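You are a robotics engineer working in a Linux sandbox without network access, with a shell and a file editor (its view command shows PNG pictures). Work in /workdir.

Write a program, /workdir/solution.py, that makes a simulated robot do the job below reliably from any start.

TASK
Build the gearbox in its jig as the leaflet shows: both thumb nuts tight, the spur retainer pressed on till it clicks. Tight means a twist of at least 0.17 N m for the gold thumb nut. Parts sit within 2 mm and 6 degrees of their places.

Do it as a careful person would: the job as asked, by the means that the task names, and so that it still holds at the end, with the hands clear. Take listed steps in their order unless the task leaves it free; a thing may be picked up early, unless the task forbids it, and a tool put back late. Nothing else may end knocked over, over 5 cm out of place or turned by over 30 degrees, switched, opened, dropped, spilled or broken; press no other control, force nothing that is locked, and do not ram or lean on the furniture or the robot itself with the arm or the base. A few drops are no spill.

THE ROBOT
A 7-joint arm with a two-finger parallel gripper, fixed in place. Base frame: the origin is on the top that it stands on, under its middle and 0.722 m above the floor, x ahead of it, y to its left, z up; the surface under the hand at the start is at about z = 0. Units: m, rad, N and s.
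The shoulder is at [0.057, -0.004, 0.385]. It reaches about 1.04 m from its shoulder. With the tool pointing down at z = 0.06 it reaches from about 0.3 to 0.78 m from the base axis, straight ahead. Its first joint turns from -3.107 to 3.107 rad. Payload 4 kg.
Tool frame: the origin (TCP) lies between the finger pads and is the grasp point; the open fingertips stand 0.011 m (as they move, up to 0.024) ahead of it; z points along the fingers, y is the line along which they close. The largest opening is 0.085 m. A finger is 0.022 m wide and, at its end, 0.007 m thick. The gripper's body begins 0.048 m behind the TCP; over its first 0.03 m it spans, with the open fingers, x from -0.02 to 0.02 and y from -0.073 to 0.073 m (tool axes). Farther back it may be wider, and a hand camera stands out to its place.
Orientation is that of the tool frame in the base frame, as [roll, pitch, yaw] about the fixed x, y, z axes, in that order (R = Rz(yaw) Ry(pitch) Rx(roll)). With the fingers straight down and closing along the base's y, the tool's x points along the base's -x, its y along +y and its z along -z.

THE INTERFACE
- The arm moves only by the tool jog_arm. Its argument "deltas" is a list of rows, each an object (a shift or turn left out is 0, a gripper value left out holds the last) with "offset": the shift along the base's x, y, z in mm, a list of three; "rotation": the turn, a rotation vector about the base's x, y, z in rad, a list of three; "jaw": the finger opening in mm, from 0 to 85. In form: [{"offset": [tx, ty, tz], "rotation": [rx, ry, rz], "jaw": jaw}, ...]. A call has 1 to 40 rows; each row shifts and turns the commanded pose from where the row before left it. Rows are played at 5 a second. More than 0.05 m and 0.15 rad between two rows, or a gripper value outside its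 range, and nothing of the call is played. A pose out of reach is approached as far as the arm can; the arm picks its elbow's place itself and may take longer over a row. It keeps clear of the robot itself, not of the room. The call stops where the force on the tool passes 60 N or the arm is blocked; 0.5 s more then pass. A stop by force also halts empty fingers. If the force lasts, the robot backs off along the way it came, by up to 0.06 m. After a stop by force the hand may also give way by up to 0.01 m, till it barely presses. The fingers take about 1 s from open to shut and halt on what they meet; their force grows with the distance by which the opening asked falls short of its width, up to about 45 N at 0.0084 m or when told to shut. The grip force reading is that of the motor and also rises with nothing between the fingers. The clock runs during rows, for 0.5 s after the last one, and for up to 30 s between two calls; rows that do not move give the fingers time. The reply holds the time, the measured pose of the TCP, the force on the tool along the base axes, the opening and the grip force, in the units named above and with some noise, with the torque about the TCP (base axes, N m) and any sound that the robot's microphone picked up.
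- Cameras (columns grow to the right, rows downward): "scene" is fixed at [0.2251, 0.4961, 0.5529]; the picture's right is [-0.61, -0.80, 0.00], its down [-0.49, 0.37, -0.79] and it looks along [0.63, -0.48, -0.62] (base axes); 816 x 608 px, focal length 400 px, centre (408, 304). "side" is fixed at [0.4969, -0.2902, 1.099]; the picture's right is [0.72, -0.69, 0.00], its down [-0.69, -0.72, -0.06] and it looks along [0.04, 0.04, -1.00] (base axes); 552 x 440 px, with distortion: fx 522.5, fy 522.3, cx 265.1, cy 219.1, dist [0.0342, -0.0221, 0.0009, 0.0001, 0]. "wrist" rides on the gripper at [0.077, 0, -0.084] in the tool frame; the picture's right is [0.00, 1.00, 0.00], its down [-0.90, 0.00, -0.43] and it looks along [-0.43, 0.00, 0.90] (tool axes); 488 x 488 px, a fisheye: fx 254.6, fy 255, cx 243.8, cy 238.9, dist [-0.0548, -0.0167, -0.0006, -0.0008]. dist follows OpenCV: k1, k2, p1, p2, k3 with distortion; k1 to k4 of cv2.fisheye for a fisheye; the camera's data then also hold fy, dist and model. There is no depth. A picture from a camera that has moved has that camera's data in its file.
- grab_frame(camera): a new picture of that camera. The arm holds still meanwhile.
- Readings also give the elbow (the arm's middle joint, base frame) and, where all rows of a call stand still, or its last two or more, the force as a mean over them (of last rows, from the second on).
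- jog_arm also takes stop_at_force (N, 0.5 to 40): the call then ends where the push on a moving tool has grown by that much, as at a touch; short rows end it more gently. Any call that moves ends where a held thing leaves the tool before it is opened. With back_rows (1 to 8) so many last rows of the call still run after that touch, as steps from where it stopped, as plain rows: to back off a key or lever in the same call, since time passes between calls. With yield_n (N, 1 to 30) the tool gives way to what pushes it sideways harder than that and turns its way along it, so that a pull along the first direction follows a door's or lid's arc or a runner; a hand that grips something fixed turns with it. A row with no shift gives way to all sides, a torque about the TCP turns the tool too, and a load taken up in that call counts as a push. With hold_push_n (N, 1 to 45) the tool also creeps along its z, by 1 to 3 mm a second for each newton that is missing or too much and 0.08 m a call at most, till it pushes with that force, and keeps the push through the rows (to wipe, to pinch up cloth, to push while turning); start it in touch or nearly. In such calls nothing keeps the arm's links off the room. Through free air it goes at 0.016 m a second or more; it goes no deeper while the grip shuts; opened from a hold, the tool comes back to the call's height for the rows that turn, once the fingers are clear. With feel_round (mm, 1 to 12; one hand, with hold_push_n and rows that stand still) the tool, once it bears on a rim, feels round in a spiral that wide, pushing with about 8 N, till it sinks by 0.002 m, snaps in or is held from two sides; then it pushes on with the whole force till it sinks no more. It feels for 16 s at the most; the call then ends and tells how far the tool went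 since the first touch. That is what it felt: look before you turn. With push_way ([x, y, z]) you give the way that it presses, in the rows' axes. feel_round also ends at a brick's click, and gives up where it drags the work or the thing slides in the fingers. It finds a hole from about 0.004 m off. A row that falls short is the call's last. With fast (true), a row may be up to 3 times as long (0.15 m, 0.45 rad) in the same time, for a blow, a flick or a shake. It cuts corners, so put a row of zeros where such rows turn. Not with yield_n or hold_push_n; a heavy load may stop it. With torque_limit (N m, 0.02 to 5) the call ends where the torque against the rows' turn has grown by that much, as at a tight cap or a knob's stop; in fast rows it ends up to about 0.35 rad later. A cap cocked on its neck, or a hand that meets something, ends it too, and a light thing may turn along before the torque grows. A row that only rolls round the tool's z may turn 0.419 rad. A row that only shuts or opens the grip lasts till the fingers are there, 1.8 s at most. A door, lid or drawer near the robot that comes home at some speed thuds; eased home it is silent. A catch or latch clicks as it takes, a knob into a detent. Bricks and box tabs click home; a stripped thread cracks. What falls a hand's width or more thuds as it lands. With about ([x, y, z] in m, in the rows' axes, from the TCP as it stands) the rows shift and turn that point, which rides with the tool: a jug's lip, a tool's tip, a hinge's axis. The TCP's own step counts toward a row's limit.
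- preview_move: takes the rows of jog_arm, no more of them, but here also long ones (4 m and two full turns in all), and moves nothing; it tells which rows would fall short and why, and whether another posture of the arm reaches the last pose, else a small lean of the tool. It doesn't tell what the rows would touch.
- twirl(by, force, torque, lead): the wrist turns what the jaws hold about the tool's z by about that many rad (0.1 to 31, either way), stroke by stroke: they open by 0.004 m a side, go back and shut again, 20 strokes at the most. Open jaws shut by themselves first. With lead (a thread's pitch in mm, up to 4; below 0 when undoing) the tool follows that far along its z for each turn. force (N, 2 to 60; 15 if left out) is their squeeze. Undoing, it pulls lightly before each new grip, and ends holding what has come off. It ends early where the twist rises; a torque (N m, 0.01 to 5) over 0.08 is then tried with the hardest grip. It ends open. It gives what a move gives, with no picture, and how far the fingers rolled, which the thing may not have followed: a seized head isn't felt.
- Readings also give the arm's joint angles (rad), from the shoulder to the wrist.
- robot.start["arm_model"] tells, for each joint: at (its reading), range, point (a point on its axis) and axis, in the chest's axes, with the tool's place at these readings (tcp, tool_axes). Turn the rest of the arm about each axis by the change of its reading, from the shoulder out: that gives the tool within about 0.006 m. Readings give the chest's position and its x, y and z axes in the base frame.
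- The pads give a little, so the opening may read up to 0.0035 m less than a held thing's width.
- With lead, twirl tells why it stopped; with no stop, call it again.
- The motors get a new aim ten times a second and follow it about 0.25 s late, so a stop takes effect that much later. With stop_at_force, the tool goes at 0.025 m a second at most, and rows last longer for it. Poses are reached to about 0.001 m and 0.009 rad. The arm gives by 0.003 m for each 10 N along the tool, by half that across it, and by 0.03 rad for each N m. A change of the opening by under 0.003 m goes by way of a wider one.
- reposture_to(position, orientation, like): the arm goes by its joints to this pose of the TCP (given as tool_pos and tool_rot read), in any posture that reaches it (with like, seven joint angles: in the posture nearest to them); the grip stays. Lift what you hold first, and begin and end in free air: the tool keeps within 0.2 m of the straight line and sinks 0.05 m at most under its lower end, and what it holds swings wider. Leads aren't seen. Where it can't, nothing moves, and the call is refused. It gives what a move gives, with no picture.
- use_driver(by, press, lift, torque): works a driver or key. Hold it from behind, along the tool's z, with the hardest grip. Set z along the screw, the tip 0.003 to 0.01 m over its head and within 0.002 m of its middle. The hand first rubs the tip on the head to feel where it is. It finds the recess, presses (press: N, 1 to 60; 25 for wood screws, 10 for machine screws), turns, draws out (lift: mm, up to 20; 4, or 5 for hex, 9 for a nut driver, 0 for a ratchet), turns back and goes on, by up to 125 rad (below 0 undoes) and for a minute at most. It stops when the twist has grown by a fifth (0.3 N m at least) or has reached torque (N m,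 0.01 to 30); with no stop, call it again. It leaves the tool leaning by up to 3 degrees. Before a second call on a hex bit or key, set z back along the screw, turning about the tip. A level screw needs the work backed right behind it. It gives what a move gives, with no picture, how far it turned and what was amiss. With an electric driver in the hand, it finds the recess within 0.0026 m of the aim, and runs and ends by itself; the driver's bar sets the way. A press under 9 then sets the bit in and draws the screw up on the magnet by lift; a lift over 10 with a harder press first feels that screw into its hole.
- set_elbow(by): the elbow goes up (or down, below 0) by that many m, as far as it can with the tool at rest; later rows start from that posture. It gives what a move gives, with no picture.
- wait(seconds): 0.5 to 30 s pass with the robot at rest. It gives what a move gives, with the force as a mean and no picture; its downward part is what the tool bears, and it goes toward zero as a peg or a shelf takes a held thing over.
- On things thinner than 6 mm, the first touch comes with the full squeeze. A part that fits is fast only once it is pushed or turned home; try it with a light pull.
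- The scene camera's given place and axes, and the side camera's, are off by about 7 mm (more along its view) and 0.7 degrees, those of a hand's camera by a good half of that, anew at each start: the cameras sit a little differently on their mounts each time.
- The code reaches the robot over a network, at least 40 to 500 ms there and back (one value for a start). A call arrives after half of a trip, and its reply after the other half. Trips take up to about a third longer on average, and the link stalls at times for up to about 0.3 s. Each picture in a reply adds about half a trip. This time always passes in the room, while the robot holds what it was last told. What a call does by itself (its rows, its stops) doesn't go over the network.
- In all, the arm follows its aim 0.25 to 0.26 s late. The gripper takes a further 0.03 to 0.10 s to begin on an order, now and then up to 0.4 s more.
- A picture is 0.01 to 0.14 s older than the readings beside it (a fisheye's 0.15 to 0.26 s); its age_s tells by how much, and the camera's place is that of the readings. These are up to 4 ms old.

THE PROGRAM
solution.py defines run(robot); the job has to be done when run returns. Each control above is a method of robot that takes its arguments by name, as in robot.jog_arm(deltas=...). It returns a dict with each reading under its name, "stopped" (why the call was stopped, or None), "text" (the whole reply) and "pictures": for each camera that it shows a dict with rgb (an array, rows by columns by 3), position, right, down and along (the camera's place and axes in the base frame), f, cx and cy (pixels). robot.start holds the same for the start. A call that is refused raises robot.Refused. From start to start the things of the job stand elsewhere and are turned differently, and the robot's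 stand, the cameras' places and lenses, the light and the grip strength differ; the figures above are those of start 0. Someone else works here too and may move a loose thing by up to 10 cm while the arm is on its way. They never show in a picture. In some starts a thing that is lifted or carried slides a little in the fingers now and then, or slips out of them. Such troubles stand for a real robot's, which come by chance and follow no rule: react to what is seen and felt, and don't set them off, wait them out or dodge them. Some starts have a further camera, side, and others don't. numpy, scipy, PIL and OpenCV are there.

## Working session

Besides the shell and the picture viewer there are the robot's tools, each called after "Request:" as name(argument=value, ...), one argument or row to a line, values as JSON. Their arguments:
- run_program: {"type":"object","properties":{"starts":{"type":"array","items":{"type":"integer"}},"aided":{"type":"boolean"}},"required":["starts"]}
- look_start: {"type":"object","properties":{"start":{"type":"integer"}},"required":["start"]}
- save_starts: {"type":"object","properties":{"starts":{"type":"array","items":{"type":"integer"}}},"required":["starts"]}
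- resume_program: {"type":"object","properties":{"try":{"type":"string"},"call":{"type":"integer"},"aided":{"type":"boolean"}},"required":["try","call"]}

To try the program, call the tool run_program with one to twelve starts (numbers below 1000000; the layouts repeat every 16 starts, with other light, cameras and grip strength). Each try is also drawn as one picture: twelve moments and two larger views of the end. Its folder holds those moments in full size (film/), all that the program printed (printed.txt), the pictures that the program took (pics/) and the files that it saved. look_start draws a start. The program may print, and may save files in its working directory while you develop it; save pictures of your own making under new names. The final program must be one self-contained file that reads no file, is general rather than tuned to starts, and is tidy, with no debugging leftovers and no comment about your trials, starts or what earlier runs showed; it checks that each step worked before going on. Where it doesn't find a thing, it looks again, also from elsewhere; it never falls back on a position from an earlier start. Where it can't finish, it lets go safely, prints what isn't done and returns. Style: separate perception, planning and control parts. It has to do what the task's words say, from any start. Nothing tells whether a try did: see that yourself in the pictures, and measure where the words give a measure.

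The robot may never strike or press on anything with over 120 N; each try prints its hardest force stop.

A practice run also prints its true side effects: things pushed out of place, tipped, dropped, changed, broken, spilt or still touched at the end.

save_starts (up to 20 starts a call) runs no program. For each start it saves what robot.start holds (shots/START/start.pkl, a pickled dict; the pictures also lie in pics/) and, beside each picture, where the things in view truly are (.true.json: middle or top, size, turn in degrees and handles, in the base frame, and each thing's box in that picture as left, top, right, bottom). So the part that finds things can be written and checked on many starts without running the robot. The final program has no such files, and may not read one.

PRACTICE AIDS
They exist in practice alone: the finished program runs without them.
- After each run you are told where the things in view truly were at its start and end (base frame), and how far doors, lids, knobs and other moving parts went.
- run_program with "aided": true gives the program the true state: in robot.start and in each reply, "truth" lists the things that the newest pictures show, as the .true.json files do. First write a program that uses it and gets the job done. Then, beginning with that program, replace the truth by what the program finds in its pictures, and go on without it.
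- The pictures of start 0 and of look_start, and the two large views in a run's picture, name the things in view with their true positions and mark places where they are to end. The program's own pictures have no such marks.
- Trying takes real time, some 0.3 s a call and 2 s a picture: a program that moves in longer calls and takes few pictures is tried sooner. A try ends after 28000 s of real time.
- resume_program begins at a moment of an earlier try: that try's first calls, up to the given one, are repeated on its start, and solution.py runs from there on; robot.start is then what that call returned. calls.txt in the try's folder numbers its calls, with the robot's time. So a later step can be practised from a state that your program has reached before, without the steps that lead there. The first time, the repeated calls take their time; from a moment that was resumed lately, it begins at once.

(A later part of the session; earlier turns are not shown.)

```bash
cd /workdir && ls && ls src dev tmp runs && cat src/a_head.py src/b_models.py
```

```text
dev
pics
runs
shots
solution.py
src
start0
tmp
dev:
ba.py
ba2.py
base0.py
base1.py
build.sh
exp_full.py
mont.py
sol.py
vis.py

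runs:
002_start1
003_start8
004_start8
006_start8
007_start8
008_start8
009_start8

src:
a_head.py
b_models.py
c_camera.py
m_plan.py
p_arm.py

tmp:
cal8_cam_0.01.npy
cal8_cam_100.npy
cal8_read_0.01.npy
cal8_read_100.npy
cal8b_cam_0.01.npy
cal8b_cam_100.npy
cal8b_read_0.01.npy
cal8b_read_100.npy
g.py
g2.py
m.png
m2.png
scene0.png
scene1.png
side0.png
side1.png
t1.py
tab.py
wrist0.png
wrist1.png
"""Builds the leaflet's gearbox in its jig, guided by the hand camera and by touch.

Lengths are in millimetres, angles in radians and forces in newtons.
The file runs from models over perception, planning and control to the job itself.
"""
import itertools
from dataclasses import dataclass
from functools import cached_property

import cv2
import numpy as np
from scipy import ndimage
from scipy.optimize import least_squares
from scipy.spatial import cKDTree
from scipy.spatial.transform import Rotation

# ======================================================================================
# Geometry
# ======================================================================================

X, Y, UP = np.eye(3)


def wrap(angle):
    return (angle + np.pi) % (2 * np.pi) - np.pi


def norm(v):
    return np.linalg.norm(v, axis=-1)


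def unit(v):
    return v / (norm(v)[..., None] + 1e-12)


def rot(vector):
    return Rotation.from_rotvec(vector).as_matrix()


def rotvec(matrix):
    return Rotation.from_matrix(matrix).as_rotvec()


def bearing_of(v):
    return np.arctan2(v[1], v[0])


def spokes(count):
    """Evenly spread level unit vectors."""
    angle = np.arange(count) * 2 * np.pi / count
    return np.c_[np.cos(angle), np.sin(angle), np.zeros(count)]


class Pose:
    """A rigid frame; `a @ b` chains frames and `a(points)` maps points out of it."""

    def __init__(self, p=(0, 0, 0), R=np.eye(3)):
        self.p, self.R = np.array(p, float), np.array(R, float)

    def __matmul__(self, other):
        return Pose(self(other.p), self.R @ other.R)

    def __call__(self, points):
        return np.asarray(points, float) @ self.R.T + self.p

    def local(self, points):
        return (np.asarray(points, float) - self.p) @ self.R

    def inverse(self):
        return Pose(-self.p @ self.R, self.R.T)

    def shifted(self, offset):
        return Pose(self.p + offset, self.R)

    @property
    def yaw(self):
        return bearing_of(self.R[:, 0])

    @property
    def axis(self):
        return self.R[:, 2]

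    @property
    def tilt(self):
        return np.arccos(np.clip(self.R[2, 2], -1, 1))


def level_pose(x, y, z, yaw=0.0):
    return Pose((x, y, z), rot(yaw * UP))


def attitude(heading, lean=0.0):
    """Tool axes: camera side toward `heading`, fingers swung from the vertical toward it by `lean`."""
    return rot(heading * UP) @ np.diag([1.0, -1.0, -1.0]) @ rot(lean * Y)


def along_polygon(corners, spacing):
    """Evenly spaced points of a counter-clockwise polygon, and its outward normals there."""
    sides = np.roll(corners, -1, 0) - corners
    starts = np.r_[0, np.cumsum(norm(sides))]
    at = np.arange(spacing / 2, starts[-1], spacing)
    side = np.searchsorted(starts, at) - 1
    way = unit(sides)[side]
    return corners[side] + way * (at - starts[side])[:, None], np.c_[way[:, 1], -way[:, 0]]


def polygon_distance(points, corners):
    """Signed distance of points from a convex counter-clockwise polygon."""
    way = unit(np.roll(corners, -1, 0) - corners)
    outward = np.c_[way[:, 1], -way[:, 0]]
    return (points[..., :2] @ outward.T - (corners * outward).sum(1)).max(-1)


def rectangle(length, width):
    return np.array([[1, -1], [1, 1], [-1, 1], [-1, -1]]) * [length / 2, width / 2]


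def at_height(points, z):
    return np.concatenate([points[..., :2], np.full(points.shape[:-1] + (1,), float(z))], -1)


def prism_points(corners, low, high, spacing):
    """Points on the top and the sides of an upright prism."""
    grid = np.stack(np.meshgrid(*map(np.arange, corners.min(0), corners.max(0), (spacing, spacing))), -1)
    rim = np.r_[along_polygon(corners, spacing)[0], corners]
    return np.concatenate([at_height(grid[polygon_distance(grid, corners) < 0], high)]
                          + [at_height(rim, z) for z in np.arange(high, low, -spacing)])


def cylinder_points(radius, low, high, spacing):
    """Points all over an upright cylinder."""
    def ring(r, z):
        return spokes(int(2 * np.pi * r / spacing) + 3) * r + z * UP
    levels = np.linspace(low, high, int((high - low) / spacing) + 2)
    return np.concatenate([ring(radius, z) for z in levels]
                          + [ring(r, z) for r in np.arange(radius - spacing, 0, -spacing) for z in (low, high)])


# ======================================================================================
# Models: the kit and the robot
# ======================================================================================

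HALF_OUTLINE = np.array([[85.5, 1.9], [84.4, 5.2], [81.2, 7.9], [42.3, 28.0], [33.1, 29.5],
                         [-42.7, 17.0], [-78.1, 8.9], [-82.6, 7.2], [-85.4, 2.7]])
OUTLINE = np.r_[HALF_OUTLINE, HALF_OUTLINE[::-1] * [1, -1]]   # of case, cover and the line on the jig
JIG_PLATE, JIG_HEIGHT = rectangle(222, 94), 12.0
RACK_PLATE, RACK_HEIGHT = rectangle(175, 58), 5.0
SHAFT_X, IDLER_X, DIFF_X, STUD_X = -34.0, -7.0, 33.0, 77.0     # stations along the case
CASE_TOP, BOSS_TOP, STUD_TOP, COVER_HEIGHT = 9.0, 17.0, 51.0, 27.0


@dataclass(frozen=True)
class Drum:
    """An upright cylinder in a part's frame; `rings` are (radius, colour inside it) on its end faces."""
    radius: float
    low: float
    high: float
    colour: str
    rings: tuple = ()
    x: float = 0.0


@dataclass(frozen=True)
class Kind:
    """A kind of part. Its frame has the origin under its middle and z up, as it is built in."""
    name: str
    colour: str
    drums: tuple
    grip_width: float
    grip_height: float          # of the fingertips over the part's foot
    slab: float = 0.0           # height of the OUTLINE prism, for the two halves of the housing
    reversible: bool = False    # the same either way up

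    @cached_property
    def height(self):
        return max(drum.high for drum in self.drums)

    @cached_property
    def radius(self):
        return OUTLINE.max() if self.slab else max(drum.radius for drum in self.drums)

    @cached_property
    def cloud(self):
        parts = [cylinder_points(d.radius, d.low, d.high, 3.5) + d.x * X for d in self.drums]
        return np.concatenate(parts + ([prism_points(OUTLINE, -0.1, self.slab, 4.5)] if self.slab else []))


CASE = Kind("gearbox case", "grey", (
    Drum(14.5, 9, 12, "grey", ((12.0, "grey"),), SHAFT_X), Drum(17.5, 9, 12, "grey", ((15.0, "grey"),), DIFF_X),
    Drum(8, 9, BOSS_TOP, "grey", ((4.5, "hole"),), IDLER_X),
    Drum(3, 9, STUD_TOP, "steel", (), -STUD_X), Drum(3, 9, STUD_TOP, "steel", (), STUD_X)), 54.5, 1.2, CASE_TOP)
COVER = Kind("gearbox cover", "blue", (
    Drum(14.5, 27, 31, "blue", (), SHAFT_X), Drum(17.5, 27, 31, "blue", (), DIFF_X)), 54.5, 5.0, COVER_HEIGHT)
BLUE_BEARING = Kind("large blue bearing", "cyan", (Drum(14, 0, 8, "steel", ((12.2, "cyan"), (7.8, "steel"))),),
                    28, 3.5, reversible=True)
RED_BEARING = Kind("small red bearing", "red", (Drum(11, 0, 8, "steel", ((9.2, "red"), (5.7, "steel"))),),
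                   22, 3.5, reversible=True)
PIN = Kind("idler pin", "steel", (Drum(4, 0, 22, "steel"),), 8, 9.5, reversible=True)
IDLER = Kind("idler gear", "ivory", (Drum(16, 0, 12, "ivory", ((4.4, "hole"),)),), 31, 2.0, reversible=True)
DIFF = Kind("differential gear", "black", (
    Drum(6, 0, 8, "steel"), Drum(24, 8, 20, "black"), Drum(6, 20, 42, "steel")), 12, 27.0)
SHAFT = Kind("top shaft", "black", (
    Drum(4, 0, 8, "steel"), Drum(11, 8, 20, "black"), Drum(4, 20, 62, "steel")), 8, 35.0)
NUT = Kind("gold thumb nut", "gold", (Drum(10.8, 0, 12, "gold", ((3.0, "hole"),)),), 22, 2.5, reversible=True)
SLIPPER = Kind("slipper plate", "orange", (Drum(19, 0, 8, "orange", ((4.4, "hole"),)),), 38, 1.5)
SPUR = Kind("yellow spur gear", "yellow", (Drum(26.8, 0, 8, "yellow", ((4.4, "hole"),)),), 53, 1.5, reversible=True)
RETAINER = Kind("spur retainer", "purple", (Drum(8.3, 0, 14, "purple"),), 17, 2.0)

SHOULDER = np.array([60.0, 0.0, 385.0])
UPPER_ARM, FOREARM, HAND = 421.0, 314.5, 310.0
OPEN, PAD_HALF_WIDTH = 85.0, 11.0
NOMINAL_MOUNT = Pose((77, 0, -84), rot(-0.445 * Y) @ rot(np.pi / 2 * UP))
ROBOT_STAND = np.concatenate([prism_points(rectangle(220, 345) + [17, 45], 65, 102, 12),
                              cylinder_points(108, 0, 65, 15),
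                              cylinder_points(50, 100, 260, 15) + SHOULDER * [1, 1, 0]])


def tip_reach(opening):
    """How far the fingertips stand ahead of the TCP."""
    return np.interp(opening, [0, 10, 20, 30, 40, 50, 60, 70, 85],
                     [24.0, 24.4, 24.2, 23.5, 22.4, 20.8, 18.9, 16.2, 10.9])


def hand_boxes(opening, closing_to=None):
    """The hand as boxes (low corner, high corner) in the tool frame, with the room swept in closing."""
    inner = opening if closing_to is None else closing_to
    gap, half, tip = inner / 2, opening / 2, tip_reach(inner)
    finger = np.array([[[-11, gap, tip - 9], [11, half + 7.5, tip]],
                       [[-11, gap, tip - 42], [11, half + 14, tip - 7]],
                       [[-19, gap, -100], [19, min(half + 48, 76), tip - 38]]])
    body = [[[-20, -60, -100], [20, 60, -48]], [[-39, -39, -240], [39, 39, -95]],
            [[-57, -22, -132], [-35, 22, -81]], [[35, -17, -130], [108, 17, -78]],
            [[35, -47, -177], [82, 47, -133]], [[-55, -55, -360], [55, 55, -240]]]
    return np.concatenate([finger, np.sort(finger * [1, -1, 1], axis=1), body])
```

```bash
cd /workdir && cat src/c_camera.py src/m_plan.py
```

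```text
# ======================================================================================
# Perception: pictures and the camera's calibration
# ======================================================================================


def sample(image, pixels):
    """Bilinear look-up at pixel positions of any shape; zero outside the picture."""
    flat = pixels.reshape(-1, 2).astype(np.float32)
    grid = np.r_[flat, np.zeros((-len(flat) % 1024 or 1024, 2), np.float32)].reshape(-1, 1024, 2)
    values = cv2.remap(image, grid, None, cv2.INTER_LINEAR).reshape((-1,) + image.shape[2:])
    return values[:len(flat)].reshape(pixels.shape[:-1] + image.shape[2:])


def blur(image, sigma):
    return cv2.GaussianBlur(image, (0, 0), sigma)


def ramp(value, zero, one):
    return np.clip((value - zero) / (one - zero), 0, 1)


class Camera:
    """The hand's fisheye camera and its place on the tool."""

    def __init__(self, picture):
        self.focal = np.array([picture["f"], picture["fy"]])
        self.centre = np.array([picture["cx"], picture["cy"]])
        self.poly = np.r_[np.asarray(picture["dist"])[::-1], 1.0]
        self.mount = NOMINAL_MOUNT
        rows, columns = picture["rgb"].shape[:2]
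        self.pixel_rays = self.rays(np.stack(np.meshgrid(np.arange(columns), np.arange(rows)), -1))
        self.masks = {}

    def remount(self, mount):
        self.mount, self.masks = mount, {}

    def project(self, points):
        off_axis = np.hypot(points[..., 0], points[..., 1]) + 1e-9
        angle = np.minimum(np.arctan2(off_axis, points[..., 2]), 1.45)
        scale = angle * np.polyval(self.poly, angle * angle) / off_axis
        return self.centre + self.focal * points[..., :2] * scale[..., None]

    def rays(self, pixels):
        flat = (pixels - self.centre) / self.focal
        angle = bent = norm(flat) + 1e-9
        for _ in range(8):
            angle = np.minimum(bent / np.polyval(self.poly, angle * angle), 1.5)
        return np.concatenate([flat * (np.sin(angle) / bent)[..., None], np.cos(angle)[..., None]], -1)

    def behind_hand(self, points, opening, margin=0.0):
        """Which points (tool frame) the fingers or the palm hide."""
        eye = self.mount.p
        step = 1 / (points - eye + 1e-9)
        hidden = np.zeros(points.shape[:-1], bool)
        for low, high in hand_boxes(opening)[:7]:
            a, b = (low - margin - eye) * step, (high + margin - eye) * step
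            enter, leave = np.minimum(a, b).max(-1), np.maximum(a, b).min(-1)
            hidden |= (enter < leave) & (enter < 1) & (leave > 0)
        return hidden

    def clear_pixels(self, opening):
        """1 where a picture shows the room, 0 on the hand and outside the lens."""
        key = round(opening)
        if key not in self.masks:
            hand = self.behind_hand(self.mount(self.pixel_rays * 1000), opening, 2.0)
            self.masks[key] = ((self.pixel_rays[..., 2] > np.cos(1.08)) & ~hand).astype(np.float32)
        return self.masks[key]


class View:
    """One picture with the tool pose at which it was taken."""

    def __init__(self, camera, rgb, tool, opening):
        self.camera, self.rgb, self.tool, self.opening = camera, rgb, tool, opening
        self.layers = {}

    @property
    def pose(self):
        return self.tool @ self.camera.mount

    @property
    def clear(self):
        return self.camera.clear_pixels(self.opening)

    @cached_property
    def shade(self):
        """Logarithm of the brightness."""
        return np.log(self.rgb.mean(2, dtype=np.float32) + 20)

    def project(self, points):
        return self.camera.project(self.pose.local(points))

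    def sees(self, points):
        return sample(self.clear, self.project(points)) > 0.99

    def on_level(self, pixels, z):
        """Where the rays of these pixels meet the level z."""
        pose = self.pose
        rays = self.camera.rays(pixels) @ pose.R.T
        return pose.p + rays * ((z - pose.p[2]) / np.minimum(rays[..., 2], -1e-3))[..., None]


class Chart:
    """A square grid of cells over the table."""

    def __init__(self, centre, half, cell):
        self.cell = cell
        ticks = np.arange(-half, half + cell / 2, cell)
        self.xy = np.stack(np.meshgrid(ticks, ticks), -1) + centre[:2]

    def pixels(self, view, z):
        return view.project(at_height(self.xy, z))

    def slopes(self, view, z):
        """The view's edges on the level z, as vectors toward the light side with lengths up to 1."""
        pixels = self.pixels(view, z)
        shade = blur(sample(blur(view.shade, 0.7), pixels), 0.8)
        slope = np.stack(np.gradient(shade)[::-1], -1)
        clear = cv2.erode(sample(view.clear, pixels), np.ones((5, 5))) > 0.99
        return slope / (norm(slope)[..., None] + 0.04) * clear[..., None]


def match_polygon(chart, slopes, corners, yaws):
    """The best (score, x, y, yaw) for a polygon that is darker than the table round it."""
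    points, normals = along_polygon(corners, chart.cell)
    half = int(norm(points).max() / chart.cell) + 2
    slopes = blur(slopes.astype(np.float32), 1.0)
    found = []
    for yaw in yaws:
        turn = rot(yaw * UP)[:2, :2]
        column, row = (np.round(points @ turn.T / chart.cell).astype(int) + half).T
        kernel = np.zeros((2 * half + 1, 2 * half + 1, 2), np.float32)
        np.add.at(kernel, (row, column), normals @ turn.T / len(points))
        score = sum(cv2.filter2D(slopes[..., i], -1, kernel[..., i], borderType=cv2.BORDER_CONSTANT) for i in (0, 1))
        best = np.unravel_index(score.argmax(), score.shape)
        found.append((score[best], *chart.xy[best], yaw))
    return max(found)


def thin_light_lines(view):
    """Sub-pixel points on the middles of thin light lines."""
    gx, gy, xx, xy, yy = (ndimage.gaussian_filter(view.shade, 1.0, order=order, truncate=6)
                          for order in ((0, 1), (1, 0), (0, 2), (1, 1), (2, 0)))
    bend = (xx + yy) / 2 - np.hypot((xx - yy) / 2, xy)
    angle = 0.5 * np.arctan2(2 * xy, xx - yy) + np.pi / 2
    across = np.stack([np.cos(angle), np.sin(angle)], -1)
    step = -across * ((gx * across[..., 0] + gy * across[..., 1]) / np.minimum(bend, -1e-9))[..., None]
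    row, column = np.nonzero((bend < -0.02) & (abs(step).max(-1) <= 0.55) & (view.clear > 0))
    return np.c_[column, row] + step[row, column]


def trace_outline(view, jig):
    """Follows the white outline near a guess of the jig: the share of it seen, its pixels, a better guess."""
    pixels = thin_light_lines(view)
    points = jig.local(view.on_level(pixels, JIG_HEIGHT))
    near = abs(polygon_distance(points, OUTLINE)) < 14
    pixels, points = pixels[near], points[near]

    def moved(x, chosen):
        return level_pose(x[0], x[1], 0, x[2] / 80).local(chosen) * (1 + x[3] / 80)

    x = np.zeros(4)
    for gate in (9.0, 5.0, 2.5, 1.2):
        close = abs(polygon_distance(moved(x, points), OUTLINE)) < gate
        if close.sum() < 40:
            return 0.0, pixels[:0], jig
        x = least_squares(lambda x: polygon_distance(moved(x, points[close]), OUTLINE), x,
                          loss="cauchy", f_scale=gate / 3).x
    close = abs(polygon_distance(moved(x, points), OUTLINE)) < 0.7
    gaps = cKDTree(moved(x, points[close])[:, :2]).query(along_polygon(OUTLINE, 3.0)[0])[0]
    return np.mean(gaps < 2.0), pixels[close], jig @ level_pose(x[0], x[1], 0, x[2] / 80)


def spot_jig(view, guess=None):
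    """Looks for the jig's plate and then for the outline on it; gives what trace_outline gives."""
    if guess is None:
        chart, yaws = Chart(view.pose.p, 560, 3.0), np.radians(np.arange(0, 180, 3))
    else:
        chart, yaws = Chart(guess.p, 160, 2.5), guess.yaw + np.radians([-3, 0, 3])
    _, x, y, yaw = match_polygon(chart, chart.slopes(view, JIG_HEIGHT), JIG_PLATE, yaws)
    starts = [level_pose(x, y, JIG_HEIGHT, yaw), guess or level_pose(x, y, JIG_HEIGHT, yaw + np.pi)]
    return max((trace_outline(view, start) for start in starts), key=lambda trace: trace[0])


def calibrate(camera, traces, jig):
    """Fits the camera's mount and the jig's pose to outlines (view, pixels); also gives the misfit."""
    rays = [(view.tool, camera.rays(pixels[::2])) for view, pixels in traces]

    def unpack(x):
        return NOMINAL_MOUNT @ Pose(x[:3], rot(x[3:6] / 500)), jig @ level_pose(x[6], x[7], 0, x[8] / 100)

    def misfits(x):
        mount, plate = unpack(x)
        errors = []
        for tool, ray in rays:
            eye = plate.inverse() @ tool @ mount
            way = ray @ eye.R.T
            errors.append(polygon_distance(eye.p - way * (eye.p[2] / way[:, 2:]), OUTLINE) * 150 / eye.p[2])
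        return np.concatenate(errors + [0.15 * x[:6]])

    fit = least_squares(misfits, least_squares(misfits, np.zeros(9)).x, loss="soft_l1", f_scale=0.3, max_nfev=20)
    return (*unpack(fit.x), np.median(abs(fit.fun)))


# ======================================================================================
# Planning: postures, clearances, routes and viewpoints
# ======================================================================================


def posture(tool):
    """Joint angles that reach a tool pose with the elbow straight up, or None."""
    wrist = tool.p - HAND * tool.axis - SHOULDER
    span = norm(wrist)
    bend = (span ** 2 - UPPER_ARM ** 2 - FOREARM ** 2) / (2 * UPPER_ARM * FOREARM)
    if not np.cos(2.49) < bend < np.cos(0.14):
        return None
    base, elbow = bearing_of(wrist), np.arccos(bend)
    shoulder = np.arccos(wrist[2] / span) - np.arctan2(FOREARM * np.sin(elbow), UPPER_ARM + FOREARM * bend)
    rest = rot(-(shoulder + elbow) * Y) @ rot(-base * UP) @ tool.R
    swing = np.arctan(rest[1, 2] / (rest[0, 2] + 1e-12)) if abs(rest[1, 2]) > 0.02 else 0.0
    rest = rot(-swing * UP) @ rest
    pitch = np.arctan2(rest[0, 2], rest[2, 2])
    roll = wrap(np.pi - bearing_of((rot(-pitch * Y) @ rest)[:, 0]))
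    joints = np.array([base, shoulder, 0, elbow, -swing, pitch, roll])
    return joints if abs(base) < 2.3 and abs(shoulder) < 2.1 and abs(pitch) < 1.9 and abs(roll) < 2.85 else None


def strain(joints):
    """How awkward a posture is: near a joint's end, stretched, or with the wrist's axes in line."""
    return (ramp(abs(joints[6]), 2.2, 2.85) + ramp(joints[3], 0.55, 0.1) + ramp(joints[3], 2.38, 2.5)
            + 2 * ramp(abs(joints[4]), 0.5, 1.3) * ramp(abs(joints[5]), 0.6, 0.2))


class Linkage:
    """Forward kinematics from the robot's own arm model."""

    def __init__(self, start):
        model, chest = start["arm_model"], np.array(start["chest position"])
        self.at, self.axes = np.array(model["at"]), np.array(model["axis"])
        self.points = (np.array(model["point"]) + chest) * 1000
        self.tool = Pose((np.array(model["tcp"]) + chest) * 1000, np.array(model["tool_axes"]).T)

    def place(self, joints):
        """The tool's pose and the elbow's position."""
        moved = Pose()
        for index, (turn, point) in enumerate(zip(rot(self.axes * (joints - self.at)[:, None]), self.points)):
            moved = moved @ Pose(point - turn @ point, turn)
            if index == 3:
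                elbow = moved(point)
        return moved @ self.tool, elbow


def box_gaps(points, boxes):
    """For each box, the distance to the nearest of the points."""
    if not len(points):
        return np.full(len(boxes), np.inf)
    outside = np.maximum(boxes[:, :1] - points, points - boxes[:, 1:])
    return np.sqrt((np.maximum(outside, 0) ** 2).sum(-1).min(1))


def lowest(tool, boxes):
    """For each box, the height of its lowest corner."""
    return tool.p[2] + (boxes * tool.R[2]).min(1).sum(1)


class Space:
    """What the hand must keep clear of: the table and a cloud of points on everything else."""

    def __init__(self, clouds=()):
        self.points = np.concatenate([ROBOT_STAND, *clouds]).astype(np.float32)
        self.tall = self.points[len(ROBOT_STAND):][self.points[len(ROBOT_STAND):, 2] > 80]

    def gaps(self, tool, boxes, within=30.0):
        """Each box's distance from the things, counted up to `within`."""
        points = tool.local(self.points)
        near = ((points > boxes.min((0, 1)) - within) & (points < boxes.max((0, 1)) + within)).all(1)
        return np.minimum(box_gaps(points[near].astype(np.float32), boxes.astype(np.float32)), within)

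    def room(self, tool, boxes):
        """The hand's distance from the things and the table."""
        return min(self.gaps(tool, boxes).min(), lowest(tool, boxes).min())

    def forearm_room(self, tool, elbow):
        wrist = tool.p - HAND * tool.axis
        way = unit(elbow - wrist)
        along = np.clip((self.tall - wrist) @ way, 0, FOREARM)
        return norm(self.tall - wrist - along[:, None] * way).min(initial=np.inf) - 55


def stopovers(tool):
    """Poses higher up or nearer the robot by way of which a pose may be left or reached."""
    out = at_height(tool.p - SHOULDER, 0)
    heading = bearing_of(np.cross(UP, tool.R[:, 1]))
    poses = [tool.shifted(rise * UP) for rise in (30, 70, 130, 220)]
    for reach, z in ((min(norm(out), 600), 170), (400, 330)):
        poses.append(Pose(at_height(SHOULDER + unit(out) * max(reach, 330), z), attitude(heading)))
    return [pose for pose in poses if posture(pose) is not None]


def plan_route(linkage, space, joints, start, goal, boxes, margin=14.0):
    """The shortest clear chain of joint moves to the goal, as poses, or None."""
    margins = [min(margin, space.room(end, boxes) - 3) for end in (start, goal)]
    poses = [start, goal] + stopovers(start) + stopovers(goal)
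    angles = [joints] + [posture(pose) for pose in poses[1:]]
    known = {}

    def is_clear(a, b):
        if (a, b) not in known:
            need = min([margins[end] for end in (a, b) if end < 2], default=margin)
            sweep = abs(angles[b] - angles[a]) @ [800, 600, 300, 500, 200, 300, 100]
            places = map(linkage.place, np.linspace(angles[a], angles[b], int(sweep / 30) + 3)[1:-1])
            known[a, b] = all(space.room(tool, boxes) >= max(need, 1.0) and space.forearm_room(tool, elbow) > 10
                              for tool, elbow in places)
        return known[a, b]

    def length(chain):
        return sum(norm(poses[a].p - poses[b].p) + 60 * abs(angles[a] - angles[b]).max() + 40
                   for a, b in zip(chain, chain[1:]))

    chains = [(0, *via, 1) for count in (0, 1, 2) for via in itertools.combinations(range(2, len(poses)), count)]
    for chain in sorted(chains, key=length):
        if all(is_clear(a, b) for a, b in zip(chain, chain[1:])):
            return [poses[index] for index in chain[1:]]
    return None


def plan_view(space, target, distance, joints, side=None, slant=0.0):
    """A clear tool pose whose camera sees the target from above, or slanting from the bearing `side`."""
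    wish = UP if side is None else np.cos(slant) * UP + np.sin(slant) * rot(side * UP) @ X
    outward = bearing_of(target - SHOULDER)
    options = []
    for turn, lean in itertools.product(np.radians(np.arange(-150, 151, 30)), np.radians(np.arange(-45, 76, 15))):
        axes = attitude(outward + turn, lean)
        for off, stretch in itertools.product(np.radians([-32, -20, -8, 4, 16]), (1.0, 1.25, 1.6)):
            ray = axes @ [np.sin(off), 0, np.cos(off)]
            cost = (4 * norm(ray + wish) + 0.7 * abs(lean) + abs(off + 0.25) + 3 * (stretch - 1)
                    + 0.25 * abs(turn - joints[6]))
            options.append((cost, Pose(target - ray * distance * stretch - axes @ NOMINAL_MOUNT.p, axes)))
    return cheapest(options, lambda tool: view_penalty(space, tool))


def view_penalty(space, tool):
    joints = posture(tool)
    if joints is None or space.room(tool, hand_boxes(OPEN)) < 15:
        return None
    return strain(joints)


def cheapest(options, penalty):
    """The best of (cost, option) once `penalty(option)` is added; None as a penalty rules an option out."""
    best, least = None, np.inf
    for cost, option in sorted(options, key=lambda entry: entry[0]):
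        if cost >= least:
            break
        extra = penalty(option)
        if extra is not None and cost + extra < least:
            best, least = option, cost + extra
    return best
```

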